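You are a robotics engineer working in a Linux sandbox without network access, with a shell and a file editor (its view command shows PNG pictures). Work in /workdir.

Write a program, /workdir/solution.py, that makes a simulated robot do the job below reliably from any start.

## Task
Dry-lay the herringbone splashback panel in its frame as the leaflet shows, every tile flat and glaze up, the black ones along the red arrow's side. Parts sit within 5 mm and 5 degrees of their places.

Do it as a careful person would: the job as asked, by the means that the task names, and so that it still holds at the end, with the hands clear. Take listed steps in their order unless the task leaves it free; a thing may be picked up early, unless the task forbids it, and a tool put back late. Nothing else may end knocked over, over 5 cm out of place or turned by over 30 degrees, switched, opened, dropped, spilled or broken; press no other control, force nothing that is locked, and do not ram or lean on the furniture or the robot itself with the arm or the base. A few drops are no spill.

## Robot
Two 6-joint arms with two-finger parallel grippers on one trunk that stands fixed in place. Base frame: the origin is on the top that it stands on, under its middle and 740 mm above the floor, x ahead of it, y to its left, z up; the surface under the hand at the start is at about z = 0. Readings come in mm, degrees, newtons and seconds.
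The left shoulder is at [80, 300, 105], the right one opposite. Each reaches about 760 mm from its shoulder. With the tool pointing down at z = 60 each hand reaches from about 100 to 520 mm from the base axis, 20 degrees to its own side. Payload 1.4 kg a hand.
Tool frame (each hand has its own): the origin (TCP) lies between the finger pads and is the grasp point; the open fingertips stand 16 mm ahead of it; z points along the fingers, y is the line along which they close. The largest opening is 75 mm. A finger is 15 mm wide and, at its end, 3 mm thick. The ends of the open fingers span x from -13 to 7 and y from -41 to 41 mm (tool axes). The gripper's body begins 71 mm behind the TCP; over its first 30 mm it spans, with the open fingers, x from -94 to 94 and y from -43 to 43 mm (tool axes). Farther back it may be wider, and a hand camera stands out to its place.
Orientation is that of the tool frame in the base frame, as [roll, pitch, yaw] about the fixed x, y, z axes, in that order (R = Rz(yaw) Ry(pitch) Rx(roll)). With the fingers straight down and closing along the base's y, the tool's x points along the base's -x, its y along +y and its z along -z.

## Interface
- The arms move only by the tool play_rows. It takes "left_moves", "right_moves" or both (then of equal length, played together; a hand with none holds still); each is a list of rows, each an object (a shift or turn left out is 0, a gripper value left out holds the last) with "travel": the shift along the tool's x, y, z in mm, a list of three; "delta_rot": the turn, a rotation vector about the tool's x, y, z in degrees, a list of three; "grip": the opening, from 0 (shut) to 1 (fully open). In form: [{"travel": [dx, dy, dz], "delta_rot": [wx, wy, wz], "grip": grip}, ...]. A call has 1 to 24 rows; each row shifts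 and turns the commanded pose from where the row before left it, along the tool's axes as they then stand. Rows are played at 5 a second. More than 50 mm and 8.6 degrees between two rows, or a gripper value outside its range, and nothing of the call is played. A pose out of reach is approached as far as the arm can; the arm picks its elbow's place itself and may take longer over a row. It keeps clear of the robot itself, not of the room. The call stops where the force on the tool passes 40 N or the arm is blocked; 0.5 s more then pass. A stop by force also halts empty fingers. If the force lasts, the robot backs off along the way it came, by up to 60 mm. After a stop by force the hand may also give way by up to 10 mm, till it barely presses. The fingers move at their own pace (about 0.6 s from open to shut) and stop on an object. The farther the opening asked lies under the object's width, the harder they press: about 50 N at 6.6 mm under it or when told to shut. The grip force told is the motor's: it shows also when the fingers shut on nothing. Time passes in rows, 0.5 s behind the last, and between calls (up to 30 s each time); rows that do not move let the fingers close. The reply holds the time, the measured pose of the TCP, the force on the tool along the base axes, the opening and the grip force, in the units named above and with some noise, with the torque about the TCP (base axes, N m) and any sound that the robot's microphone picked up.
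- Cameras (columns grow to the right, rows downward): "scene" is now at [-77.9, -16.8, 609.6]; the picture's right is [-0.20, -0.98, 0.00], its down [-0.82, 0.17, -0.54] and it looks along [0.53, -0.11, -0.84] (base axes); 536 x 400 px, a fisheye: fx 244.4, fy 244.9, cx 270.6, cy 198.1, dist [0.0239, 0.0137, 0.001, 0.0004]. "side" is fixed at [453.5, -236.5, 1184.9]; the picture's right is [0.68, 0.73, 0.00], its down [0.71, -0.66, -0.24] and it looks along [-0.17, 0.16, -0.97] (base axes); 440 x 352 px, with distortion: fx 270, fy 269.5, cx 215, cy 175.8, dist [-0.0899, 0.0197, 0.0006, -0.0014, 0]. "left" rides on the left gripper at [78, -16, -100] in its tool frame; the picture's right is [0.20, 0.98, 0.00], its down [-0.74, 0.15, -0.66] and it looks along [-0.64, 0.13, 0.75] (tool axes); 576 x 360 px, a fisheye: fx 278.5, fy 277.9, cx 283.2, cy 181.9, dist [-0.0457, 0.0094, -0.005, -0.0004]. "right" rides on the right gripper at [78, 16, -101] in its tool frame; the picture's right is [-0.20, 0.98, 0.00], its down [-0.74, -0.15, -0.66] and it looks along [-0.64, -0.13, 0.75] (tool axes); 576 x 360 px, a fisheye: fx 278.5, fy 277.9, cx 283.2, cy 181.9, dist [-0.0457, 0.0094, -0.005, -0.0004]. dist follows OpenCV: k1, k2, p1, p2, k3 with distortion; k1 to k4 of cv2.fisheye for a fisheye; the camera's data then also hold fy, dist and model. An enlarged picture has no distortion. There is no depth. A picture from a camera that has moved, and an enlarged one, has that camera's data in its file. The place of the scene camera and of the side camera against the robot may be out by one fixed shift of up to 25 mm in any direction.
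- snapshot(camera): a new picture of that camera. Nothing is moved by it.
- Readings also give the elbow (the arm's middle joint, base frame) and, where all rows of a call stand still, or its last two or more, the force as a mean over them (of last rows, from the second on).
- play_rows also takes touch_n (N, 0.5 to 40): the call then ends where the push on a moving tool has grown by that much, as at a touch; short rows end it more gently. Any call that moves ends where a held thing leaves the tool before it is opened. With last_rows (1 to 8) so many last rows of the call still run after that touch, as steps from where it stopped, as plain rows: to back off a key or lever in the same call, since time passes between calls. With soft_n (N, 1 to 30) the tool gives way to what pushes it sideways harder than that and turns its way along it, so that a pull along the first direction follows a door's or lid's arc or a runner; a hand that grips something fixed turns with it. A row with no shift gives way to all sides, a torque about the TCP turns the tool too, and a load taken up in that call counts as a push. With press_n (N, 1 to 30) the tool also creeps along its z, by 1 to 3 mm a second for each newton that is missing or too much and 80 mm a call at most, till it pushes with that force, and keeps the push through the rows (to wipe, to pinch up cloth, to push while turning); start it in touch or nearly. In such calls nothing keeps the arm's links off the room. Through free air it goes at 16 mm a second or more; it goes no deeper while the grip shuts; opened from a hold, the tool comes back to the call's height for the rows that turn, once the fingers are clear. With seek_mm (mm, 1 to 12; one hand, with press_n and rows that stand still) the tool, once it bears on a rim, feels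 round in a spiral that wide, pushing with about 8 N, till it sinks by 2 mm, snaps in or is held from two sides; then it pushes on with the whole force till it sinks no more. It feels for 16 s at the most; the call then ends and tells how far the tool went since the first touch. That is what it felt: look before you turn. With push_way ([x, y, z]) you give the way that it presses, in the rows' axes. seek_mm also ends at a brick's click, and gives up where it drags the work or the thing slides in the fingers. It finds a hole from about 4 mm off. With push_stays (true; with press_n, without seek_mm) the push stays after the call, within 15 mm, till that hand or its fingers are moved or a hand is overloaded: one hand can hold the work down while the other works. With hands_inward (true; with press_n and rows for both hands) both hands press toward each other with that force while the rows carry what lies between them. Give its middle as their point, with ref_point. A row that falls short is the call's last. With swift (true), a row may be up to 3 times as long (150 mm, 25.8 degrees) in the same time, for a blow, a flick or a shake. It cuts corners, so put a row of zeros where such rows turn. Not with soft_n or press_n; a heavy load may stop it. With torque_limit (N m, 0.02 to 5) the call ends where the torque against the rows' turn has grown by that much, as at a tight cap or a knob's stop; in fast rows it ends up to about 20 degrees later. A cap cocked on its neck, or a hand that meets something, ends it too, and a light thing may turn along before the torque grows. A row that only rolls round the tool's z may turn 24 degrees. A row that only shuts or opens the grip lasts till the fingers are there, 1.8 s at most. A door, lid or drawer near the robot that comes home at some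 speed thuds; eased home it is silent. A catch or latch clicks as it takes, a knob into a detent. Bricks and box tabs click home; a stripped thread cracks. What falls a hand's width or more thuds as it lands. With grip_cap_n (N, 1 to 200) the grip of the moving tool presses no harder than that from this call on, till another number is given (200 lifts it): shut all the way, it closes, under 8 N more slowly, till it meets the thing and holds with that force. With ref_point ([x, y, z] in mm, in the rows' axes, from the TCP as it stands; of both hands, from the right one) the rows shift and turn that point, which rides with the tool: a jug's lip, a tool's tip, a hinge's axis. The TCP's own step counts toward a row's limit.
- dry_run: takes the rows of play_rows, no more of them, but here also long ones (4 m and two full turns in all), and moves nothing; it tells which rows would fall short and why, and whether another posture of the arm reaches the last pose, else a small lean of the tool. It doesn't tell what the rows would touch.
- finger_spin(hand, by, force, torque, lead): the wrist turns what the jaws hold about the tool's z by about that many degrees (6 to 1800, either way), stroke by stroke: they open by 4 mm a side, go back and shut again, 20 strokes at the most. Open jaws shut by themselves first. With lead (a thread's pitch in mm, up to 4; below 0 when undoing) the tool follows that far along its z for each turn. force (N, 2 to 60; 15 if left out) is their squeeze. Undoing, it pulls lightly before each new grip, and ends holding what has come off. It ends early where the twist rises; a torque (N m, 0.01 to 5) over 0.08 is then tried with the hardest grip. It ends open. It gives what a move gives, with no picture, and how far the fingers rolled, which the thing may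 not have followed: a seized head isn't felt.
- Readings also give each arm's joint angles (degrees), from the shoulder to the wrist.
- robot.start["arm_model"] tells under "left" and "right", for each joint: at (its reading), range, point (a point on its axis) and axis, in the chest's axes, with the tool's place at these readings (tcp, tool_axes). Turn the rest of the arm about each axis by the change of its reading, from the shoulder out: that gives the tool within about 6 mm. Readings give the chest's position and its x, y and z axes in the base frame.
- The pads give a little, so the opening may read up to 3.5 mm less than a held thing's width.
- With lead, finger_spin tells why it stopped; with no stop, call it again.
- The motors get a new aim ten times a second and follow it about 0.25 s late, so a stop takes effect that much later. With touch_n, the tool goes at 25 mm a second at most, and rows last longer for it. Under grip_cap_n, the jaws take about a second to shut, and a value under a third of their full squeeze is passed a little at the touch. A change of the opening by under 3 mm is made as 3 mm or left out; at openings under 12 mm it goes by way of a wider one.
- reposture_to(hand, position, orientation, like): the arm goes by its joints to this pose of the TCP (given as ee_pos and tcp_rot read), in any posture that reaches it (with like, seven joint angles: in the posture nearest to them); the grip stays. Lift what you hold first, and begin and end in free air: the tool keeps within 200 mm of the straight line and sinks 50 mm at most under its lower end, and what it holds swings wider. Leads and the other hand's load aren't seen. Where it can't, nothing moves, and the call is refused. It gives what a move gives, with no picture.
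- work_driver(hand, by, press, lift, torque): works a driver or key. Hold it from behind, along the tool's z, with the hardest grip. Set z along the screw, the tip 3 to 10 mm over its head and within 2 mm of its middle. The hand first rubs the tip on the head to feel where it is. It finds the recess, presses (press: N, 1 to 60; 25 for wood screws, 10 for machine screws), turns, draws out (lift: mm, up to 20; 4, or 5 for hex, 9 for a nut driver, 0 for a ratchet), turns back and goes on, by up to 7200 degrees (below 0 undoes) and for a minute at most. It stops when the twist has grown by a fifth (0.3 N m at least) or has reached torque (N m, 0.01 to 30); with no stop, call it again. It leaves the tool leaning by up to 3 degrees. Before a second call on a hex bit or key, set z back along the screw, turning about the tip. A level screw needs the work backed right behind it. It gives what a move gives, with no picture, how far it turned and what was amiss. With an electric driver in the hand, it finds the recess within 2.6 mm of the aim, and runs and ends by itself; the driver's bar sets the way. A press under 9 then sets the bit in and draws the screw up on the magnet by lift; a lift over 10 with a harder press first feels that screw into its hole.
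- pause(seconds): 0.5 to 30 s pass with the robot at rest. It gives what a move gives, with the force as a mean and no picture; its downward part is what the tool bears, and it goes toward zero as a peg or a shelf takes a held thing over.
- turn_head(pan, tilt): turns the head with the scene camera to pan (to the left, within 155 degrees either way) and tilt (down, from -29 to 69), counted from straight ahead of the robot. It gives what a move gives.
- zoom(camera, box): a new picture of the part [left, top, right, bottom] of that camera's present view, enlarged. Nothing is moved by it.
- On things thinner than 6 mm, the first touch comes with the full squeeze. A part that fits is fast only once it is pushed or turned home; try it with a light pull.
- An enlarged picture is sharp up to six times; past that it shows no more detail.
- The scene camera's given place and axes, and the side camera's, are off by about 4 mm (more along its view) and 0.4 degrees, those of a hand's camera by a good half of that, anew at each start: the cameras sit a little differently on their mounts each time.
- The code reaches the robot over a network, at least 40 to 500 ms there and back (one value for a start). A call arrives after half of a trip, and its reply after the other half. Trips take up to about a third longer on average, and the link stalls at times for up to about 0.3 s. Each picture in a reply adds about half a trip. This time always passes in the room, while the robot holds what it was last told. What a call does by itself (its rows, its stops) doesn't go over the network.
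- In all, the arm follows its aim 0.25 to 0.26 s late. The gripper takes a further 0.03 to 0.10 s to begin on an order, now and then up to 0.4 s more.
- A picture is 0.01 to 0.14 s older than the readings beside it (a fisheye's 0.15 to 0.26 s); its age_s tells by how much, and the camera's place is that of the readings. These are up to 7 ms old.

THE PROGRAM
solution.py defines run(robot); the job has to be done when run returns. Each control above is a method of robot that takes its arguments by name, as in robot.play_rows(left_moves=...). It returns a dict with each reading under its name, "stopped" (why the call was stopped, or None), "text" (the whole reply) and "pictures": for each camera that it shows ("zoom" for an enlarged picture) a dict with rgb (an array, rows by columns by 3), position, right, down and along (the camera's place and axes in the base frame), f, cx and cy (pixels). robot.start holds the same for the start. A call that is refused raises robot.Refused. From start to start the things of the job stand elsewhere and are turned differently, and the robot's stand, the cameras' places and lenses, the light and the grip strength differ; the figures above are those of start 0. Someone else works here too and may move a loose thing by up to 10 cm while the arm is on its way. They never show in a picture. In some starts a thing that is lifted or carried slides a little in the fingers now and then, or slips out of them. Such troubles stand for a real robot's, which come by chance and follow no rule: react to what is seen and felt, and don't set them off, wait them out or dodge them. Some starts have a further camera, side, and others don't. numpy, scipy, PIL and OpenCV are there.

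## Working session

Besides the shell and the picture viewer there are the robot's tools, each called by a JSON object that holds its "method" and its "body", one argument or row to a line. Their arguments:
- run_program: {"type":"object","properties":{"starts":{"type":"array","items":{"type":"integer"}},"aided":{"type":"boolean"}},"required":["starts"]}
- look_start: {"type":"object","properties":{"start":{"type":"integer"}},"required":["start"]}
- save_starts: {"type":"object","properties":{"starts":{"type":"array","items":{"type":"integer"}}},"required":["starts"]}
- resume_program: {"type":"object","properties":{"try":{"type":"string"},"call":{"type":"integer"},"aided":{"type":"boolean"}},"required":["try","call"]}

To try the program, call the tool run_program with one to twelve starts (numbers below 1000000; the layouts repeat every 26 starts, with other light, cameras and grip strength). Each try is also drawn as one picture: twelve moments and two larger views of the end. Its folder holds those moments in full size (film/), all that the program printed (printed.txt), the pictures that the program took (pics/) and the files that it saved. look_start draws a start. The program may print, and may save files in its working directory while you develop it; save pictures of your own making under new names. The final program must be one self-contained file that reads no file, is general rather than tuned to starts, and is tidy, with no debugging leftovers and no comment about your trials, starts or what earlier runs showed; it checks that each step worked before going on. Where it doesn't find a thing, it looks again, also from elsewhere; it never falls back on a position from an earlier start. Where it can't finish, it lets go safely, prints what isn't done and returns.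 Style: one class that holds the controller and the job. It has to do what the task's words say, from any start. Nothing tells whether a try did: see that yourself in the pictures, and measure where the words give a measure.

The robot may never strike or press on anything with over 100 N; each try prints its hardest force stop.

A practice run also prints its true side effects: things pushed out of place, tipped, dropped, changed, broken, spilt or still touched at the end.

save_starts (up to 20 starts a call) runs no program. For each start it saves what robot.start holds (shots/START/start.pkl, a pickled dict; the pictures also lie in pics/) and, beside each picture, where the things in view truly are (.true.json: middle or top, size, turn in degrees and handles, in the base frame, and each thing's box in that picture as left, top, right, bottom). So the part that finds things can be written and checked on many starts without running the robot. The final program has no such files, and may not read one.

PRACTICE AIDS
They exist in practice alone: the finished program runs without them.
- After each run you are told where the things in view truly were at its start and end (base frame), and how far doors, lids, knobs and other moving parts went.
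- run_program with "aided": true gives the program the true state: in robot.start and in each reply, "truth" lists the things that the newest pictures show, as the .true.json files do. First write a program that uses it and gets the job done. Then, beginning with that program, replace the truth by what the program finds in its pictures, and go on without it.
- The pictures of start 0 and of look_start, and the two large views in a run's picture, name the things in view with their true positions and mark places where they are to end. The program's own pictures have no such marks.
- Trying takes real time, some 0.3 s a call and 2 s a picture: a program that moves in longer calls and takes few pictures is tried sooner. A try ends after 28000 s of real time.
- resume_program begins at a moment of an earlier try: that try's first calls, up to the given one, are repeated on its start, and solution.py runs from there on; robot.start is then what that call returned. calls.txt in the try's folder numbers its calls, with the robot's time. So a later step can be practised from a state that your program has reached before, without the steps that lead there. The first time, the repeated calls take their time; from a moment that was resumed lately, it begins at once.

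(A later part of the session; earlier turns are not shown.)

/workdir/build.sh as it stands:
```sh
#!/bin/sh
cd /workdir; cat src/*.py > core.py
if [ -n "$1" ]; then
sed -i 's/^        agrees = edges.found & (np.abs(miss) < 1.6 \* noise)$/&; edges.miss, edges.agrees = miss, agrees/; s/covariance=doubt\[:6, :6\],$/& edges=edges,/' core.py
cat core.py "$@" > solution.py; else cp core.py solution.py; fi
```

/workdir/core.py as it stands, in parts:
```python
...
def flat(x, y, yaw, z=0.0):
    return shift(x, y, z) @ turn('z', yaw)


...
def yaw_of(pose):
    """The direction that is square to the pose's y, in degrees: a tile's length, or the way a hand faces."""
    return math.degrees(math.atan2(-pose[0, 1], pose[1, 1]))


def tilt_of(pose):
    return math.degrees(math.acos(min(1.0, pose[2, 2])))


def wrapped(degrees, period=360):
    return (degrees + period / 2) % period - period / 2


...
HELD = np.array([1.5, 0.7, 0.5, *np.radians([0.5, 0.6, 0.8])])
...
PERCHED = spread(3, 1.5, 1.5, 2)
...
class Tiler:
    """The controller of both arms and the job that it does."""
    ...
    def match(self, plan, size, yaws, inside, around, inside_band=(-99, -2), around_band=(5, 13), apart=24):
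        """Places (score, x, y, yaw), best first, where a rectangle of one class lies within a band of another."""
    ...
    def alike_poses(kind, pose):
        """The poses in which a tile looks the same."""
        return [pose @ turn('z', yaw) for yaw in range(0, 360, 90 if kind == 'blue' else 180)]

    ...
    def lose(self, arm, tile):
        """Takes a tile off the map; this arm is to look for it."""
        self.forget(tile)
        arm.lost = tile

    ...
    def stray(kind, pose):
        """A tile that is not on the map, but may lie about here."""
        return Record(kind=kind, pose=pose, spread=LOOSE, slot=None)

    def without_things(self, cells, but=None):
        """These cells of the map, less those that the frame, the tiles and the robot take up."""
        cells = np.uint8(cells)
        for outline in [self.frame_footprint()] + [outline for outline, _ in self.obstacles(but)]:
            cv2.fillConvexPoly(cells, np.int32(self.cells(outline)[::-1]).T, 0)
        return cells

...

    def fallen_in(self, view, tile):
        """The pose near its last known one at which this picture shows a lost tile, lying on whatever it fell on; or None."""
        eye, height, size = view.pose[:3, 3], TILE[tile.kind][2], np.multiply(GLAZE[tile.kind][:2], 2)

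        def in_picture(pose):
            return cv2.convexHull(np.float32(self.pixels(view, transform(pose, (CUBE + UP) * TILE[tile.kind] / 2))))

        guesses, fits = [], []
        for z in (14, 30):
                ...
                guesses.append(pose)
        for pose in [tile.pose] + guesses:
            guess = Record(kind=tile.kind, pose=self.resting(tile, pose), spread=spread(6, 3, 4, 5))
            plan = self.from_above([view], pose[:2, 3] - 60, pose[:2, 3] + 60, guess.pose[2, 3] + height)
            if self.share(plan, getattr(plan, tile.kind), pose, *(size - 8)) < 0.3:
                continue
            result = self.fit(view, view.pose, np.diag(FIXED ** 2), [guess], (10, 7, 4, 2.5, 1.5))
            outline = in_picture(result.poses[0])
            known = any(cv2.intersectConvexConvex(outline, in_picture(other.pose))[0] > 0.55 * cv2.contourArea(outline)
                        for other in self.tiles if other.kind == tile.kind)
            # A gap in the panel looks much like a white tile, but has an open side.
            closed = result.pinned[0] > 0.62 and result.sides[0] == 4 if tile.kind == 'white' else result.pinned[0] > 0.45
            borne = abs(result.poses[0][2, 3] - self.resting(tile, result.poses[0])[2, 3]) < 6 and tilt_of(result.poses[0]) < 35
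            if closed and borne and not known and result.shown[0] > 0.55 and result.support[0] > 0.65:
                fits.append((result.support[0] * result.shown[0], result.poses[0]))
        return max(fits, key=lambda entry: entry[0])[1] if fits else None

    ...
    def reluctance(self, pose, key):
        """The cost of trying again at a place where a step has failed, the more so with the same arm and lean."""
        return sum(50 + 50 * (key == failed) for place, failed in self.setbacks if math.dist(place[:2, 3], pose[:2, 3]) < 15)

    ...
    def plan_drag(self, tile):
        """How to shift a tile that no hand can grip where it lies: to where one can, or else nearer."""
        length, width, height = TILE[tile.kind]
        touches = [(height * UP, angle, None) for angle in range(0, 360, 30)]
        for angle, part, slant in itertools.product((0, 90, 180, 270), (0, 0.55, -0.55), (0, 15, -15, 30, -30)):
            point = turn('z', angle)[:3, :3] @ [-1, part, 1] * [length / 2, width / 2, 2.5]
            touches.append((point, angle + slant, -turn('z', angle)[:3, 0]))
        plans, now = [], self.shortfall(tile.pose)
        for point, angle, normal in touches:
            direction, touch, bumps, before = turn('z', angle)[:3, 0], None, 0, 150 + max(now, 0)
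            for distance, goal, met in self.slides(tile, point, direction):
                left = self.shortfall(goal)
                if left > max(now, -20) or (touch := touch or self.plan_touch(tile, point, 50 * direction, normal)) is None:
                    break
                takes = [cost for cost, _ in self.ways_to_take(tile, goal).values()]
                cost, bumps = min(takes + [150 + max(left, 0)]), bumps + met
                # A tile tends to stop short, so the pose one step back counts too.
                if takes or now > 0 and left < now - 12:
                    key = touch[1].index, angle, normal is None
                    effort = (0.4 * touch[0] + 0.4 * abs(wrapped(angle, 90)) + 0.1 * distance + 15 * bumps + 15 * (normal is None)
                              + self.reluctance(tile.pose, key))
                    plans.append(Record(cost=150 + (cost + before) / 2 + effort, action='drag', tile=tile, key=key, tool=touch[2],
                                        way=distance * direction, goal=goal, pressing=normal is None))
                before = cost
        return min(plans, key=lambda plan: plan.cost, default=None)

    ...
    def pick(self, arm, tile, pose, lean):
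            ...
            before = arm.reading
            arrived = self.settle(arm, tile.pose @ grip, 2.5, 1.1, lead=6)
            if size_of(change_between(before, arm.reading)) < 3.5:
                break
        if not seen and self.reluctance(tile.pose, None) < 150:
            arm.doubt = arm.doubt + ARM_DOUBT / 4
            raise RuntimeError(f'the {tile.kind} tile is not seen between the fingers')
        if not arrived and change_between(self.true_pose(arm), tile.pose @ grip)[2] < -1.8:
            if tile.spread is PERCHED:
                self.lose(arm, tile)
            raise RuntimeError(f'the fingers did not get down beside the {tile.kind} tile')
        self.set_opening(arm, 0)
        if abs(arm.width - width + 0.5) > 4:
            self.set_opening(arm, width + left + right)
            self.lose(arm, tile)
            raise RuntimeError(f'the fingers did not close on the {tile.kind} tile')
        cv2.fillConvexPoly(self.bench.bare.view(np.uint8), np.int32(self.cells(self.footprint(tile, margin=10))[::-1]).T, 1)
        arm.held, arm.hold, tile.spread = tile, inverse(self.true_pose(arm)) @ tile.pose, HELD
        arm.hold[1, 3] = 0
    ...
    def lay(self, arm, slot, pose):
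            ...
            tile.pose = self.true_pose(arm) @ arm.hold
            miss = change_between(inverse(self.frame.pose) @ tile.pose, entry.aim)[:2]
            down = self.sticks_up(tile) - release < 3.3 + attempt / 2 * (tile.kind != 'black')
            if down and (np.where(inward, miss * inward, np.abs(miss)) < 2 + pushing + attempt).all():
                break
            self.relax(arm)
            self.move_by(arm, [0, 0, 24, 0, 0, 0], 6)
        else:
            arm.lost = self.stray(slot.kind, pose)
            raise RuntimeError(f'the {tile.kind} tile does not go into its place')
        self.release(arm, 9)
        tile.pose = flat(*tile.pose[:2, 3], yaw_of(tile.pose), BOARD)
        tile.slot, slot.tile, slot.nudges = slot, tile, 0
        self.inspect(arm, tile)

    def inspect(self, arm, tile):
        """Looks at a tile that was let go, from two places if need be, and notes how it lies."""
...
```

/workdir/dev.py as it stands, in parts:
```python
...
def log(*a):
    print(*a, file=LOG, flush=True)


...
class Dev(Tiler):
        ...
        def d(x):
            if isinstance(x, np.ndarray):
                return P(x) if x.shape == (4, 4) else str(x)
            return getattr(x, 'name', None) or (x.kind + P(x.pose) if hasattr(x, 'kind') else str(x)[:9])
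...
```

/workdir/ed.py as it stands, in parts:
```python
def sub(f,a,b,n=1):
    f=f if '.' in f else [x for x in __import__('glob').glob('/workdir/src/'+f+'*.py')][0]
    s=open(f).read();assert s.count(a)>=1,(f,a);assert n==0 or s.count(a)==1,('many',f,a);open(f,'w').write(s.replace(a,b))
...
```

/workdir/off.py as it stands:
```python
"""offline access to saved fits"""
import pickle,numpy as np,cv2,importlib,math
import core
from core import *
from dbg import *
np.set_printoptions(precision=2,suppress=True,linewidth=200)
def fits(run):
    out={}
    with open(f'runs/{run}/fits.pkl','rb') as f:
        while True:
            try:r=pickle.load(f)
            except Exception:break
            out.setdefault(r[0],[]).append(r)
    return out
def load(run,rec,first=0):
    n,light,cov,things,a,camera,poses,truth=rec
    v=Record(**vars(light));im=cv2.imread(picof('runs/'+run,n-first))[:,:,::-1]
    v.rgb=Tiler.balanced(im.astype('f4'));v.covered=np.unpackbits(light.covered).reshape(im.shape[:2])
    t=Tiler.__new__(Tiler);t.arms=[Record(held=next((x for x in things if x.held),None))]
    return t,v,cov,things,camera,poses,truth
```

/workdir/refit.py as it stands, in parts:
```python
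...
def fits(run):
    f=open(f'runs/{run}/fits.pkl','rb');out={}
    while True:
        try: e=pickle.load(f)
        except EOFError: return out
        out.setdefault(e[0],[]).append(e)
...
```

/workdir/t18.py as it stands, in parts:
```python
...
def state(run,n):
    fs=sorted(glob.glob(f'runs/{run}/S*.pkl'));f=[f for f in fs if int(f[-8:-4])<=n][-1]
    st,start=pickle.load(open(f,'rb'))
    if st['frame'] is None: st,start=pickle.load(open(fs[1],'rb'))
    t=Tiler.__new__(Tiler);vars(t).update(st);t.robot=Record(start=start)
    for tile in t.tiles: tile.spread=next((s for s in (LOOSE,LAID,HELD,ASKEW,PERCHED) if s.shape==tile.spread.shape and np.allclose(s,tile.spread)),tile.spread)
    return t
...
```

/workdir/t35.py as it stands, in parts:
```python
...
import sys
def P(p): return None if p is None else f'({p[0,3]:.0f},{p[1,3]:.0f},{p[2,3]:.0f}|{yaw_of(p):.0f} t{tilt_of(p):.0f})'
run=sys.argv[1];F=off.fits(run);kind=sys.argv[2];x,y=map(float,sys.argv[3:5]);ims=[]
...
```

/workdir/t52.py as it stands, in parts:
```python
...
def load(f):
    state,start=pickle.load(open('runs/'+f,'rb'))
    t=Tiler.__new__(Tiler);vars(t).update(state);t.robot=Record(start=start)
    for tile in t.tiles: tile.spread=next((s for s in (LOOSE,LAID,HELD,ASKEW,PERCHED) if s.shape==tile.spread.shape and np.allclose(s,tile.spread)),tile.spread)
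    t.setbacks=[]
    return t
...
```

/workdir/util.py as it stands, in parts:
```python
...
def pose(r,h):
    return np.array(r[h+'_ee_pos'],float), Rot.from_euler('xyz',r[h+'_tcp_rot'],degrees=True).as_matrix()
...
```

```bash
cd /workdir && cat t18.py | head -30; cat > t60.py <<'E'
from t18 import *
import sys,inspect,textwrap,core
def P(p): return None if p is None else f'({p[0,3]:.0f},{p[1,3]:.0f},{p[2,3]:.0f}|{yaw_of(p):.0f} t{tilt_of(p):.0f})'
src=textwrap.dedent(inspect.getsource(core.Tiler.fallen_in))
src=src.replace("        if closed and borne","        print('   ',P(pose),'rest',P(guess.pose),'->',P(result.poses[0]),'closed',closed,'borne',borne,'known',known,'shown %.2f sup %.2f pin %.2f'%(result.shown[0],result.support[0],result.pinned[0]))\n        if closed and borne")
ns=dict(vars(core),P=P);exec(src,ns)
run=sys.argv[1];F=off.fits(run);kind=sys.argv[2];x,y,yaw=map(float,sys.argv[3:6]);sn=int(sys.argv[6])
for n in map(int,sys.argv[7:]):
    _,v,cov,things,camera,poses,tr=off.load(run,F[n][0]);v.pose=camera
    t=state(run,sn)
    print(n,[(a['name'][:12],a['centre'],a['yaw']) for a in tr if 'green' in a['name'] and a['centre'][1]>450])
    print(n,P(ns['fallen_in'](t,v,t.stray(kind,flat(x,y,yaw)))))
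E
./build.sh; python3 t60.py 041_start63 green 392 549 50 409 410 412 414 418 444
```

```text
"""detection on hand pictures: misses and false finds"""
from t17 import *
import off,random
from multiprocessing import Pool
def state(run,n):
    fs=sorted(glob.glob(f'runs/{run}/S*.pkl'));f=[f for f in fs if int(f[-8:-4])<=n][-1]
    st,start=pickle.load(open(f,'rb'))
    if st['frame'] is None: st,start=pickle.load(open(fs[1],'rb'))
    t=Tiler.__new__(Tiler);vars(t).update(st);t.robot=Record(start=start)
    for tile in t.tiles: tile.spread=next((s for s in (LOOSE,LAID,HELD,ASKEW,PERCHED) if s.shape==tile.spread.shape and np.allclose(s,tile.spread)),tile.spread)
    return t
def one(run):
    F=off.fits(run);out=[];ims=[];hit=0
    log=open(f'runs/{run}/log.txt').read().split('\n')
    ns=[int(l.split()[1]) for l,nx in zip(log,log[1:]) if l.split()[:1]==['look'] and 'tr=1' in l and (nx.split()[:1]==['sup'] or 'foc=' in l)]
    ns=[n for n in ns if n in F];random.seed(1);ns=sorted(random.sample(ns,min(len(ns),N)))
    for n in ns:
        _,v,cov,things,camera,poses,tr=off.load(run,F[n][0]);tr=[m for m in tr if 'tile' in m['name']]
        if any(x.held for x in things) or not tr or v.pose[2,3]<125: continue
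        v.pose=camera;t=state(run,n);t.tiles=[]
        for a in t.arms:a.held=None
        d=[min((p[:2,3]-m['centre'][:2] for m in tr),key=np.linalg.norm) for p in poses[1:]];offset=np.median(d,0)
        if np.linalg.norm(offset)>30: continue
        reach=230;low=np.clip(2*np.floor((v.pose[:2,3]+.6*v.pose[2,3]*v.pose[:2,2]-reach)/2),MAP_LOW,MAP_HIGH-2*reach)
        plan=t.from_above([v],low,low+2*reach,12);t.map_tiles([v],plan)
        for m in tr:
            if m['centre'][2]>10: continue
            if any(x.kind in m['name'] and math.dist(x.pose[:2,3]-offset,m['centre'][:2])<15 for x in t.tiles): hit+=1;continue
            k=[k for k in TILE if k in m['name']][0]
            if t.share(plan,plan.seen,flat(*(offset+m['centre'][:2]),m['yaw']),*np.add(TILE[k][:2],14))<0.88: continue
410 [('green tile', [354.0, 557.0, 6.0], 0.0), ('green tile', [381.0, 586.0, 17.0], 71.0), ('green tile', [237.0, 534.0, 6.0], -104.0)]
    (392,549,0|50 t0) rest (392,549,12|50 t0) -> (389,521,7|13 t24) closed False borne True known False shown 1.00 sup 0.06 pin 0.00
    (374,582,0|72 t0) rest (374,582,12|72 t0) -> (375,583,14|71 t9) closed True borne True known True shown 1.00 sup 0.86 pin 0.79
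    (348,555,0|-0 t0) rest (348,555,12|-0 t0) -> (351,564,0|0 t0) closed True borne False known True shown 1.00 sup 0.80 pin 0.75
    (237,542,0|78 t0) rest (237,542,0|78 t0) -> (234,543,0|76 t0) closed True borne True known False shown 0.44 sup 1.00 pin 1.00
    (322,555,0|-0 t0) rest (322,555,12|-0 t0) -> (324,554,13|-6 t10) closed False borne True known True shown 1.00 sup 0.44 pin 0.18
    (231,573,0|138 t0) rest (231,573,0|138 t0) -> (220,572,1|162 t9) closed True borne True known False shown 0.39 sup 0.85 pin 0.75
    (295,556,0|-0 t0) rest (295,556,11|-0 t12) -> (289,558,9|-3 t5) closed False borne True known False shown 0.87 sup 0.36 pin 0.13
    (374,578,0|72 t0) rest (374,578,12|72 t0) -> (370,563,27|75 t25) closed True borne False known True shown 1.00 sup 0.69 pin 0.59
    (233,538,0|78 t0) rest (233,538,0|78 t0) -> (235,542,1|76 t0) closed True borne True known False shown 0.44 sup 1.00 pin 1.00
    (353,564,0|18 t0) rest (353,564,12|18 t0) -> (351,564,0|0 t1) closed True borne False known True shown 1.00 sup 0.80 pin 0.75
    (355,578,0|42 t0) rest (355,578,12|42 t0) -> (356,576,16|39 t6) closed False borne True known True shown 1.00 sup 0.14 pin 0.12
    (221,573,0|156 t0) rest (221,573,0|156 t0) -> (217,573,0|165 t3) closed True borne True known False shown 0.37 sup 0.88 pin 0.80
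    (288,555,0|-0 t0) rest (288,555,9|-0 t11) -> (289,558,9|-4 t5) closed False borne True known False shown 0.90 sup 0.37 pin 0.12
410 None
412 [('green tile', [354.0, 557.0, 6.0], 0.0), ('green tile', [381.0, 586.0, 17.0], 71.0), ('green tile', [237.0, 534.0, 6.0], -104.0)]
    (373,585,0|78 t0) rest (373,585,12|78 t0) -> (373,586,14|73 t8) closed True borne True known True shown 0.91 sup 0.89 pin 0.88
    (234,544,0|78 t0) rest (234,544,0|78 t0) -> (234,544,0|76 t0) closed True borne True known False shown 0.89 sup 1.00 pin 1.00
    (341,564,0|12 t0) rest (341,564,12|12 t0) -> (348,561,8|-1 t4) closed True borne True known True shown 1.00 sup 0.67 pin 0.64
    (400,611,0|-0 t0) rest (400,611,6|-0 t14) -> (402,606,8|-14 t0) closed False borne True known False shown 0.83 sup 0.34 pin 0.33
    (286,561,0|-0 t0) rest (286,561,9|-0 t11) -> (313,584,-23|2 t29) closed False borne False known False shown 1.00 sup 0.51 pin 0.41
    (311,557,0|-0 t0) rest (311,557,12|-0 t0) -> (313,558,12|-0 t6) closed False borne True known True shown 1.00 sup 0.44 pin 0.14
    (373,582,0|78 t0) rest (373,582,12|78 t0) -> (373,586,14|73 t8) closed True borne True known True shown 0.91 sup 0.88 pin 0.86
    (231,539,0|78 t0) rest (231,539,0|78 t0) -> (234,544,0|76 t0) closed True borne True known False shown 0.89 sup 1.00 pin 1.00
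    (344,565,0|12 t0) rest (344,565,12|12 t0) -> (348,561,7|-1 t3) closed True borne True known True shown 1.00 sup 0.67 pin 0.64
    (280,559,0|-0 t0) rest (280,559,9|-0 t10) -> (288,561,8|-4 t8) closed False borne True known False shown 1.00 sup 0.40 pin 0.23
412 (234,544,0|76 t0)
414 [('green tile', [354.0, 557.0, 6.0], 0.0), ('green tile', [381.0, 586.0, 17.0], 71.0), ('green tile', [237.0, 534.0, 6.0], -104.0)]
    (392,549,0|50 t0) rest (392,549,12|50 t0) -> (354,534,14|78 t34) closed False borne True known True shown 1.00 sup 0.26 pin 0.12
    (373,581,0|66 t0) rest (373,581,12|66 t0) -> (375,567,24|70 t10) closed True borne False known True shown 0.84 sup 0.86 pin 0.82
    (349,560,0|24 t0) rest (349,560,12|24 t0) -> (350,569,2|1 t7) closed False borne False known True shown 1.00 sup 0.41 pin 0.21
    (383,598,0|54 t0) rest (383,598,11|55 t11) -> (378,579,21|72 t13) closed True borne False known False shown 0.81 sup 0.95 pin 0.95
    (370,575,0|66 t0) rest (370,575,12|66 t0) -> (371,528,47|72 t18) closed True borne False known True shown 0.81 sup 0.68 pin 0.66
414 None
418 [('green tile', [354.0, 557.0, 6.0], 0.0), ('green tile', [381.0, 586.0, 17.0], 71.0), ('green tile', [237.0, 534.0, 6.0], -104.0)]
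    (373,585,0|72 t0) rest (373,585,12|72 t0) -> (373,586,15|72 t9) closed True borne True known True shown 1.00 sup 0.89 pin 0.85
    (347,558,0|-0 t0) rest (347,558,12|-0 t0) -> (350,566,0|0 t0) closed True borne False known True shown 1.00 sup 0.76 pin 0.75
    (235,542,0|78 t0) rest (235,542,0|78 t0) -> (233,543,0|76 t0) closed True borne True known False shown 0.34 sup 1.00 pin 1.00
    (290,558,0|-0 t0) rest (290,558,10|-0 t11) -> (291,560,9|-5 t8) closed False borne True known False shown 0.83 sup 0.43 pin 0.36
    (317,556,0|-0 t0) rest (317,556,12|-0 t0) -> (322,557,12|-4 t9) closed False borne True known True shown 1.00 sup 0.47 pin 0.23
    (371,580,0|72 t0) rest (371,580,12|72 t0) -> (372,582,16|73 t6) closed True borne True known True shown 1.00 sup 0.63 pin 0.55
    (350,563,0|12 t0) rest (350,563,12|12 t0) -> (350,566,0|0 t0) closed True borne False known True shown 1.00 sup 0.76 pin 0.75
    (290,558,0|-0 t0) rest (290,558,10|-0 t11) -> (292,559,10|-1 t5) closed False borne True known False shown 0.83 sup 0.45 pin 0.36
418 None
444 [('green tile', [354.0, 557.0, 6.0], 0.0), ('green tile', [381.0, 586.0, 17.0], 71.0)]
    (375,592,0|90 t0) rest (375,592,11|90 t12) -> (368,591,18|72 t14) closed True borne False known False shown 0.86 sup 0.82 pin 0.53
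    (343,568,0|6 t0) rest (343,568,12|6 t0) -> (352,568,4|2 t10) closed True borne False known True shown 1.00 sup 0.73 pin 0.60
    (377,598,0|78 t0) rest (377,598,11|78 t11) -> (377,595,11|71 t12) closed True borne True known False shown 0.84 sup 1.00 pin 1.00
    (374,587,0|78 t0) rest (374,587,12|78 t0) -> (365,590,21|71 t14) closed True borne False known False shown 0.86 sup 0.83 pin 0.68
    (346,570,0|-0 t0) rest (346,570,12|-0 t0) -> (352,568,4|2 t9) closed True borne False known True shown 1.00 sup 0.74 pin 0.62
444 (377,595,11|71 t12)
```

```bash
cd /workdir && grep -n "fallen\b" src/*.py; grep -n "def let_go" -A12 src/b_motion.py; grep -n "slipped" -B12 -A3 src/b_motion.py; grep -n "def wrapped" -A4 src/a_head.py; cat ed.py
```

```text
src/a_head.py:200:        self.fallen = []
src/b_motion.py:194:                self.fallen.append(self.stray(arm.lost.kind, arm.lost.pose))
src/d_map.py:196:        for tile in self.fallen[::-1] + halves:
273:    def let_go(self, arm):
274-        tile, arm.held = arm.held, None
275-        tile.pose = self.true_pose(arm) @ arm.hold
276-        return tile
183-            part = commands[first:first + 24]
184-            try:
185-                reply = self.robot.play_rows(**self.rows(arm, part, opening))
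186-            except self.robot.Refused as refusal:
187-                arm.command = arm.reading
188-                raise RuntimeError(f'a move was refused: {refusal}')
189-            self.take_readings(reply)
190-            through = not reply['stopped'] and not any('out of reach' in key for key in reply)
191-            arm.command = part[-1] if through else arm.reading
192-            if arm.held is not None and opening is None and arm.width < TILE[arm.held.kind][1] - 6:
193-                self.lose(arm, self.let_go(arm))
194-                self.fallen.append(self.stray(arm.lost.kind, arm.lost.pose))
195:                raise RuntimeError('the tile slipped out of the fingers')
196-            if not through:
197-                return False
198-        return True
133:def wrapped(degrees, period=360):
134-    return (degrees + period / 2) % period - period / 2
135-
136-
137-def spread(across, up, tilt, yaw):
def sub(f,a,b,n=1):
    f=f if '.' in f else [x for x in __import__('glob').glob('/workdir/src/'+f+'*.py')][0]
    s=open(f).read();assert s.count(a)>=1,(f,a);assert n==0 or s.count(a)==1,('many',f,a);open(f,'w').write(s.replace(a,b))
def cut(f,a,b,new):
    """replace from the start of a up to the start of b"""
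    f=f if '.' in f else [x for x in __import__('glob').glob('/workdir/src/'+f+'*.py')][0]
    s=open(f).read();i=s.index(a);j=s.index(b,i+1) if b else len(s);open(f,'w').write(s[:i]+new+s[j:])
```

```bash
cd /workdir && cp -r src src_ctx11 && cp core.py core_old.py && cat > p1.py <<'E'
from ed import *
sub('d','''            known = any(cv2.intersectConvexConvex(outline, in_picture(other.pose))[0] > 0.55 * cv2.contourArea(outline)
                        for other in self.tiles if other.kind == tile.kind)
''','''            known = any(cv2.intersectConvexConvex(outline, in_picture(other.pose))[0] > 0.55 * cv2.contourArea(outline)
                        for other in self.tiles if other.kind == tile.kind and any(
                            abs(wrapped(yaw_of(alike) - yaw_of(result.poses[0]))) < 18 for alike in self.alike_poses(tile.kind, other.pose)))
''')
sub('d','''    def without_things(self''','''    def missing_near(self, pose):
        """A tile that fell near this place while the map lacks one of its kind, as a stray to be looked for here; or None."""
        for tile in self.fallen[::-1]:
            lacking = sum(slot.kind == tile.kind for slot in self.slots) > sum(other.kind == tile.kind for other in self.tiles)
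            if lacking and math.dist(tile.pose[:2, 3], pose[:2, 3]) < 200:
                return self.stray(tile.kind, pose)
        return None

    def without_things(self''')
sub('f','''            if tile.spread is PERCHED:
                self.lose(arm, tile)
            raise RuntimeError(f'the fingers did not get''','''            arm.lost = self.missing_near(tile.pose)
            if tile.spread is PERCHED:
                self.lose(arm, tile)
            raise RuntimeError(f'the fingers did not get''')
sub('f','''arm.lost = self.stray(slot.kind, pose)''','''arm.lost = self.missing_near(pose) or self.stray(slot.kind, pose)''')
sub('e','''                              + self.reluctance(tile.pose, key))''','''                              + self.reluctance(tile.pose, key) - self.reluctance(tile.pose, None))''')
E
python3 p1.py && ./build.sh && cat > t61.py <<'E'
"""replay of all fallen_in calls: old against new"""
from t18 import *
import core,core_old,re,sys,os
from multiprocessing import Pool
def P(p): return None if p is None else f'({p[0,3]:.0f},{p[1,3]:.0f},{p[2,3]:.0f}|{yaw_of(p):.0f} t{tilt_of(p):.0f})'
def one(run):
    out=[];cnt=0
    try:
        F=off.fits(run)
    except Exception as e: return out,0
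    for l in open(f'runs/{run}/log.txt'):
        m=re.match(r'\s*fallen_in (\d+) namespace (\w+)\(([-\d.]+),([-\d.]+),[-\d.]+\|([-\d.]+)',l)
        if not m or int(m[1]) not in F: continue
        n=int(m[1])
        try:
            _,v,cov,things,camera,poses,tr=off.load(run,F[n][0]);v.pose=camera
            t=state(run,n)
        except Exception as e: continue
        # the map as it was in that look
        t.tiles=[x for x in t.tiles if np.linalg.norm(x.pose[:2,3]-v.tool[:2,3])>=230 and x.spread is not HELD]+[Record(kind=x.kind,pose=p,spread=x.spread,slot=None) for x,p in zip(things[1:],poses[1:])]
        for a in t.arms:a.held=None
        s=t.stray(m[2],flat(float(m[3]),float(m[4]),float(m[5])))
        a=core_old.Tiler.fallen_in(t,v,s);b=t.fallen_in(v,s);cnt+=1
        if P(a)!=P(b): out.append((run,n,m[2],P(a),P(b),[(x['centre'],x['yaw']) for x in tr if m[2] in x['name'] and b is not None and math.dist(x['centre'][:2],b[:2,3])<50]))
    return out,cnt
if __name__=='__main__':
    runs=[r[5:] for r in sorted(glob.glob('runs/0[34]*_start*')) if os.path.exists(r+'/log.txt') and os.path.exists(r+'/fits.pkl')]
    with Pool(os.cpu_count()) as p:
        R=p.map(one,runs,1)
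    print(len(runs),sum(c for _,c in R))
    for o,_ in R:
        for x in o: print(x)
E
nproc; time timeout 550 python3 t61.py
```

```text
2
57 163
('041_start63', 410, 'green', None, '(375,583,14|71 t9)', [([354.0, 557.0, 6.0], 0.0), ([381.0, 586.0, 17.0], 71.0)])
('041_start63', 416, 'green', None, '(370,578,16|73 t8)', [([354.0, 557.0, 6.0], 0.0), ([381.0, 586.0, 17.0], 71.0)])
('041_start63', 418, 'green', None, '(373,586,15|72 t9)', [([354.0, 557.0, 6.0], 0.0), ([381.0, 586.0, 17.0], 71.0)])
real	1m43.094s
user	3m14.948s
sys	0m1.435s
```

```bash
cd /workdir && sed -i "s#^RESUME = .*#RESUME = '041_start63/S0442.pkl'#" dev.py && ./build.sh dev.py && grep -n "^RESUME" solution.py && sed -n '441,444p' runs/041_start63/calls.txt | cut -c1-150
```

```text
1877:RESUME = '041_start63/S0442.pkl'
441 533.5 s play_rows
442 533.7 s zoom
443 537.9 s play_rows
444 538.1 s zoom
```

{"method": "resume_program", "body": {
  "try": "041_start63",
  "call": 442,
  "aided": true
}}

```text
start 63: the program ran to its end; ended at 1079 s after 436 calls; force stops 0; side effects: none; picture: runs/042_start63/film.png
truly, at the start (base frame, mm): black pencil tile middle [503.0, 270.0, 8.0], turned 130.0 degrees; black pencil tile middle [493.0, -181.0, 8.0], turned 120.0 degrees; black pencil tile middle [228.0, 711.0, 8.0], turned -86.0 degrees; square blue tile middle [323.0, -248.0, 6.0], turned 119.0 degrees; white tile middle [488.0, -37.0, 6.0], turned 1.0 degrees; white tile middle [303.0, -109.0, 6.0], turned 106.0 degrees; square blue tile middle [515.0, 159.0, 6.0], turned 55.0 degrees; green tile middle [355.0, 558.0, 6.0], turned 1.0 degrees; green tile middle [448.0, 488.0, 6.0], turned 0.0 degrees; green tile middle [360.0, 655.0, 6.0], turned 93.0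 degrees; green tile middle [237.0, 534.0, 6.0], turned -104.0 degrees; white tile middle [85.0, -136.0, 6.0], turned -132.0 degrees; white tile middle [244.0, 20.0, 6.0], turned 87.0 degrees; white tile middle [118.0, 129.0, 6.0], turned -101.0 degrees; square blue tile middle [501.0, 680.0, 6.0], turned 179.0 degrees; square blue tile middle [472.0, 582.0, 6.0], turned 103.0 degrees
truly, at the end (base frame, mm): black pencil tile middle [425.0, 355.0, 17.0], turned 90.0 degrees; black pencil tile middle [425.0, 251.0, 17.0], turned -90.0 degrees; black pencil tile middle [425.0, 148.0, 17.0], turned 90.0 degrees; square blue tile middle [233.0, 276.0, 15.0], turned -90.0 degrees; white tile middle [362.0, 120.0, 15.0], turned 0.0 degrees; white tile middle [310.0, 173.0, 15.0], turned -180.0 degrees; square blue tile middle [388.0, 380.0, 15.0], turned -180.0 degrees; green tile middle [233.0, 353.0, 15.0], turned 90.0 degrees; green tile middle [388.0, 198.0, 15.0], turned -90.0 degrees; green tile middle [285.0, 302.0, 15.0], turned 90.0 degrees; green tile middle [336.0, 251.0, 15.0], turned 90.0 degrees; white tile middle [259.0, 224.0, 15.0], turned 0.0 degrees; white tile middle [362.0, 329.0, 15.0], turned -180.0 degrees; white tile middle [311.0, 381.0, 15.0], turned 0.0 degrees; square blue tile middle [285.0, 121.0, 15.0], turned -180.0 degrees; square blue tile middle [388.0, 276.0, 15.0], turned -180.0 degrees
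The panel is laid.
calls 878 time 1078.5 real 493 done 17 {'the fingers did not get down beside the green ': 1, 'the tile slipped out of the fingers': 1}
```

```bash
cd /workdir && sed -i "s#^RESUME = .*#RESUME = None#" dev.py && ./build.sh && awk 'length>140{print FILENAME": "FNR": "length}' solution.py; python3 -c "import solution; print(solution.run)"; grep -nE "open\(|pickle|imwrite|truth|np\.load|np\.save" solution.py; python3 -m pyflakes solution.py 2>&1 | head; sed -n 1,220p src/a_head.py
```

```text
solution.py: 1237: 141
<function run at 0x7f9e29b90c20>
python3.13: No module named pyflakes
"""Dry-lays the herringbone splashback panel in its frame, tile by tile in the leaflet's order.

The scene camera maps the bench. Every pick and every placing is then guided by the hand's own camera,
which fits the outlines of the tiles and of the frame and so also learns the arm's error.
Lengths are in mm. Poses are 4 x 4 matrices; a "change" is a shift and a rotation vector in the outer axes.
A step that fails raises RuntimeError, after which the bench is looked over again.
"""
import itertools
import math
from types import SimpleNamespace as Record

import cv2
import numpy as np
from scipy.linalg import block_diag
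from scipy.optimize import linprog
from scipy.spatial.transform import Rotation

# Tiles: length, width and height. A tile's origin is the middle of its underside, its x runs along its length.
TILE = {'white': (103, 51, 12), 'green': (103, 51, 12), 'blue': (51, 51, 12), 'black': (103, 21, 16)}
# Their glaze: half length, half width, radius of its upper edge. It ends above a bare foot.
GLAZE = {'white': (50.6, 24.65, 0.6), 'green': (50.6, 24.65, 0.6), 'blue': (24.65, 24.65, 0.6), 'black': (50.3, 9.3, 4.5)}
FOOT_HEIGHT = 6.5

# The frame: its origin is on the bench under its middle, its x points to the red arrow.
OPENING = np.array([115.0, 156.0])
BATTEN, BOARD, BATTEN_TOP = 20.0, 9.4, 15.6
MODULE, PENCIL_ROW = 52.0, 22.0

# The leaflet's steps: kind, first column (from the left), first row (from the black row, which is -1), columns, rows.
LEAFLET = [
    [('black', 0, -1, 2, 1), ('black', 2, -1, 2, 1), ('black', 4, -1, 2, 1)],
    [('blue', 0, 0, 1, 1), ('white', 0, 1, 1, 2), ('white', 1, 0, 1, 2), ('blue', 2, 0, 1, 1)],
    [('green', 3, 0, 2, 1), ('green', 2, 1, 2, 1), ('green', 1, 2, 2, 1), ('green', 0, 3, 2, 1)],
    [('white', 3, 2, 1, 2), ('white', 4, 1, 1, 2), ('white', 5, 0, 1, 2)],
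    [('blue', 2, 3, 1, 1), ('blue', 5, 2, 1, 1), ('green', 4, 3, 2, 1)],
]

# The arm: swing, shoulder, elbow, wrist pitch, wrist tilt, roll.
SHOULDER_OUT, UPPER_ARM, FOREARM, WRIST_LINK = 20.0, 264.0, math.hypot(245, 60), 74.0
FOREARM_BEND = math.atan2(60, 245)
WRIST_IN_TOOL = np.array([-44.0, 0.0, -166.3])
JOINT_LOW = np.array([-140, -80, 27, -83, -80, -112])
JOINT_HIGH = np.array([140, 112, 170, 85, 80, 112])
# Swung this far toward the other arm, the hand is at the mast.
MAST_SWING = 100.0

# The hand, in tool axes; a finger's y counts from its pad.
FULL_OPENING = 75.0
TIP_AHEAD, TIP_HALF_LENGTH, TIP_THICKNESS = 16.0, 7.0, 3.6
TIP_CORNER = np.array([7.2, 1.8, 16.0])
FINGER_HULLS = [np.array([[x, y, z] for x, y, z in part], float) for part in (
    [(8, -.5, 16), (8, 3.5, 16), (-9, -.5, 16), (-9, 3.5, 16), (9, -.5, 0), (9, 7, 0), (-17, -.5, 0), (-17, 7, 0)],
    [(9, -.5, 0), (9, 7, 0), (-17, -.5, 0), (10, -.5, -52), (8, 28, -48), (-60, -.5, -52), (8, 28, -70), (-60, 28, -70)])]
SHUT_FINGERS = np.vstack([np.linspace([x0, 3.5 * side, 16], [x1, 26 * side, -48], 33)
                          for x0, x1 in ((8, 9), (-9, -52)) for side in (1, -1)])
BODY_HULL = np.array(list(itertools.product((3, -94), (-46, 46), (-68, -100))), float)
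HAND_BALLS = np.array([[0, 38, 4, 10], [0, -38, 4, 10], [-25, 0, -20, 10], [0, 52, -58, 14], [0, -52, -58, 14],
                       [-52, 52, -58, 14], [-52, -52, -58, 14], [-75, 30, -86, 18], [-75, -30, -86, 18],
                       [78, 0, -100, 18], [-44, 0, -125, 34]], float)
MAST = (np.array([0.0, 0.0, 0.0]), np.array([-100.0, 0.0, 480.0]))

# What the robot itself keeps apart. Balls (x, y, z, radius) on a finger and on the hand; rods (two ends, radius) of its body.
GUARDED_FINGER = np.array([[-3, 0, 11, 5], [-36, 6, -27, 10], [3, 15, -45, 7], [-68, 3, -82, 27]], float)
GUARDED_HAND = np.array([[86, 18, -114, 8], [-46, 0, -154, 63]], float)
GUARDED_BASE = [([0, 0, 0], [0, 0, 100], 67), ([0, 69, 35], [0, -69, 35], 50)]
GUARDED_MAST = [([38, 0, 0], [-147, 0, 480], 29), ([-5, 0, 0], [-5, 0, 75], 49)]

# The corners of the bench's map, which has cells of 2 mm.
MAP_LOW, MAP_HIGH = np.array([-300, -1000]), np.array([860, 1000])

# By what a tile is above: how much a fall in brightness, as into a groove, counts toward its edge beside a fall in colour.
GROOVED = {'wood': 0.0, 'air': 0.3, 'board': 0.6}
WOOD = np.array([165.0, 126.0, 86.0])
LEANS = (0, 10, -10, 20, -20, 30, -30, 38)
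GRIP_DEPTH = {'white': 4.5, 'green': 4.5, 'blue': 4.5, 'black': 8.0}
HOVER = 42.0
PARK_SWINGS = (68, 105, 35)
HEAD_POSES = ((0, 69), (0, 64), (20, 66), (-20, 66))
STEPS_PER_PLACE = 16
UP = np.array([0.0, 0.0, 1.0])
CUBE = np.array(list(itertools.product((-1, 1), repeat=3)), float)


def make_pose(rotation, position=(0, 0, 0)):
    pose = np.eye(4)
    pose[:3, :3], pose[:3, 3] = rotation, position
    return pose


def shift(x, y, z=0.0):
    return make_pose(np.eye(3), (x, y, z))


def turn(axis, degrees):
    return make_pose(cv2.Rodrigues(np.eye(3)['xyz'.index(axis)] * math.radians(degrees))[0])


def flat(x, y, yaw, z=0.0):
    return shift(x, y, z) @ turn('z', yaw)


def inverse(pose):
    return make_pose(pose[:3, :3].T, -pose[:3, :3].T @ pose[:3, 3])


def transform(pose, points):
    return np.asarray(points, float) @ pose[:3, :3].T + pose[:3, 3]


def moved(pose, change):
    change = np.asarray(change, float)
    return make_pose(cv2.Rodrigues(change[3:])[0] @ pose[:3, :3], pose[:3, 3] + change[:3])


def change_between(start, end):
    return np.r_[end[:3, 3] - start[:3, 3], Rotation.from_matrix(end[:3, :3] @ start[:3, :3].T).as_rotvec()]


def size_of(change):
    """How far a change moves the ends of a tile."""
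    return math.hypot(np.linalg.norm(change[:3]), 45 * np.linalg.norm(change[3:]))


def yaw_of(pose):
    """The direction that is square to the pose's y, in degrees: a tile's length, or the way a hand faces."""
    return math.degrees(math.atan2(-pose[0, 1], pose[1, 1]))


def tilt_of(pose):
    return math.degrees(math.acos(min(1.0, pose[2, 2])))


def wrapped(degrees, period=360):
    return (degrees + period / 2) % period - period / 2


def spread(across, up, tilt, yaw):
    """Standard deviations of a change, from mm and degrees."""
    return np.array([across, across, up, *np.radians([tilt, tilt, yaw])])


def rectangle(pose, length, width, z=0.0):
    return transform(pose, np.array([[1, 1, 0], [-1, 1, 0], [-1, -1, 0], [1, -1, 0]]) * [length / 2, width / 2, 0] + z * UP)


def gap(one, other):
    """Room between two convex outlines seen from above; below zero where they overlap."""
    sides = np.vstack([np.roll(outline[:, :2], 1, 0) - outline[:, :2] for outline in (one, other)])
    normals = sides[:, ::-1] * [1, -1] / (np.linalg.norm(sides, axis=1, keepdims=True) + 1e-9)
    a, b = one[:, :2] @ normals.T, other[:, :2] @ normals.T
    return max((a.min(0) - b.max(0)).max(), (b.min(0) - a.max(0)).max())


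def room_between(balls, rods):
    """The least room between these balls (x, y, z, radius) and these rods (two ends, radius)."""
    starts, ends, radii = (np.array(column, float) for column in zip(*rods))
    offsets, spans = balls[:, None, :3] - starts, ends - starts
    along = np.clip((offsets * spans).sum(-1) / (spans ** 2).sum(-1), 0, 1)
    return (np.linalg.norm(offsets - along[..., None] * spans, axis=-1) - balls[:, 3:] - radii).min()


def among(thing, things):
    return any(thing is other for other in things)


def ramp(values, low, high):
    return np.clip((values - low) / (high - low), 0, 1)


# How well the pose of a thing is known before a look, along its own axes.
FIXED = spread(0.002, 0.002, 0.0005, 0.0005)
LOOSE = spread(4, 0.005, 0.005, 2)
LAID = spread(1.2, 0.005, 0.005, 0.8)
HELD = np.array([1.5, 0.7, 0.5, *np.radians([0.5, 0.6, 0.8])])
ASKEW = spread(4, 6, 8, 4)
LEVEL = spread(3, 0.005, 0.005, 3)
PERCHED = spread(3, 1.5, 1.5, 2)
# The parts of an arm's error: six joint offsets, four sags, the base's shift, and what is left at the present pose.
ARM_DOUBT = np.diag(np.r_[np.radians([1, 1, 1, 2.5, 2.5, 2.5, 0.7, 0.7, 0.7, 0.7]), 14, 14, 1.5, spread(2, 1.5, 0.9, 0.9)] ** 2)


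class Tiler:
    """The controller of both arms and the job that it does."""

    def __init__(self, robot):
        self.robot = robot
        self.arms = [self.make_arm('left', 0), self.make_arm('right', 1)]
        self.take_readings(robot.start)
        for arm in self.arms:
            arm.command = arm.reading
            arm.mount = inverse(arm.reading) @ self.camera_pose(robot.start['pictures'][arm.name])
            arm.lens = arm.mount
        self.head_pose = self.scene_pose = None
        self.scene_correction = np.eye(4)
        self.frame = None
        self.bench = None
        self.park_swings = itertools.cycle(PARK_SWINGS)
        self.head_poses = itertools.cycle(HEAD_POSES)
        self.tiles = []
        self.fallen = []
        self.setbacks = []
        self.slots = [self.make_slot(*entry) for step in LEAFLET for entry in step]

    def make_arm(self, name, index):
        start = self.robot.start
        base = np.array(start['chest position'], float)
        base[:2] += start['arm_model'][name]['point'][0][:2]
        return Record(name=name, index=index, base=base, reading=None, command=None, width=None, held=None, hold=None, grasp=None,
                      lost=None, mount=None, lens=None, backdrop=0.0, error=np.zeros(19), doubt=ARM_DOUBT.copy(), calibrated=False)

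    @staticmethod
    def make_slot(kind, column, row, columns, rows):
        """A tile's place in the frame. The aim leaves a little room at the battens that are met last."""
        x = OPENING[0] - (PENCIL_ROW / 2 if row < 0 else PENCIL_ROW + MODULE * (row + rows / 2))
        y = OPENING[1] - MODULE * (column + columns / 2)
        yaw = 90 if columns > rows else 0
        spare = {(3, 2): 1.2, (4, 1): 0.6}.get((column, row), 0.0)
        return Record(kind=kind, place=flat(x, y, yaw, BOARD), tile=None, steps=0, widened=0, nudges=0,
                      name=f'{kind} tile (column {column + 1}, row {row + 2})',
                      aim=flat(x + 0.006 * (OPENING[0] - x) + 0.1, 0.994 * y - spare, yaw, BOARD))
```

```bash
cd /workdir && cat > p2.py <<'E'
from ed import *
sub('d','''            known = any(cv2.intersectConvexConvex(outline, in_picture(other.pose))[0] > 0.55 * cv2.contourArea(outline)
                        for other in self.tiles if other.kind == tile.kind and any(
                            abs(wrapped(yaw_of(alike) - yaw_of(result.poses[0]))) < 18 for alike in self.alike_poses(tile.kind, other.pose)))
''','''            twins = [alike for other in self.tiles if other.kind == tile.kind for alike in self.alike_poses(tile.kind, other.pose)
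                     if abs(wrapped(yaw_of(alike) - yaw_of(result.poses[0]))) < 18]
            known = any(cv2.intersectConvexConvex(outline, in_picture(twin))[0] > 0.55 * cv2.contourArea(outline) for twin in twins)
''')
E
python3 p2.py && ./build.sh && awk 'length>140{print FILENAME": "FNR": "length}' solution.py; python3 t60.py 041_start63 green 392 549 50 409 410 418 | grep -E "^4.. (\(|None)"; cp solution.py final_v2.py; md5sum solution.py; wc solution.py
```

```text
410 (375,583,14|71 t9)
418 (373,586,15|72 t9)
06fdbef2bdfb48bbd79d70af72aab521  solution.py
  1868  13469 111266 solution.py
```

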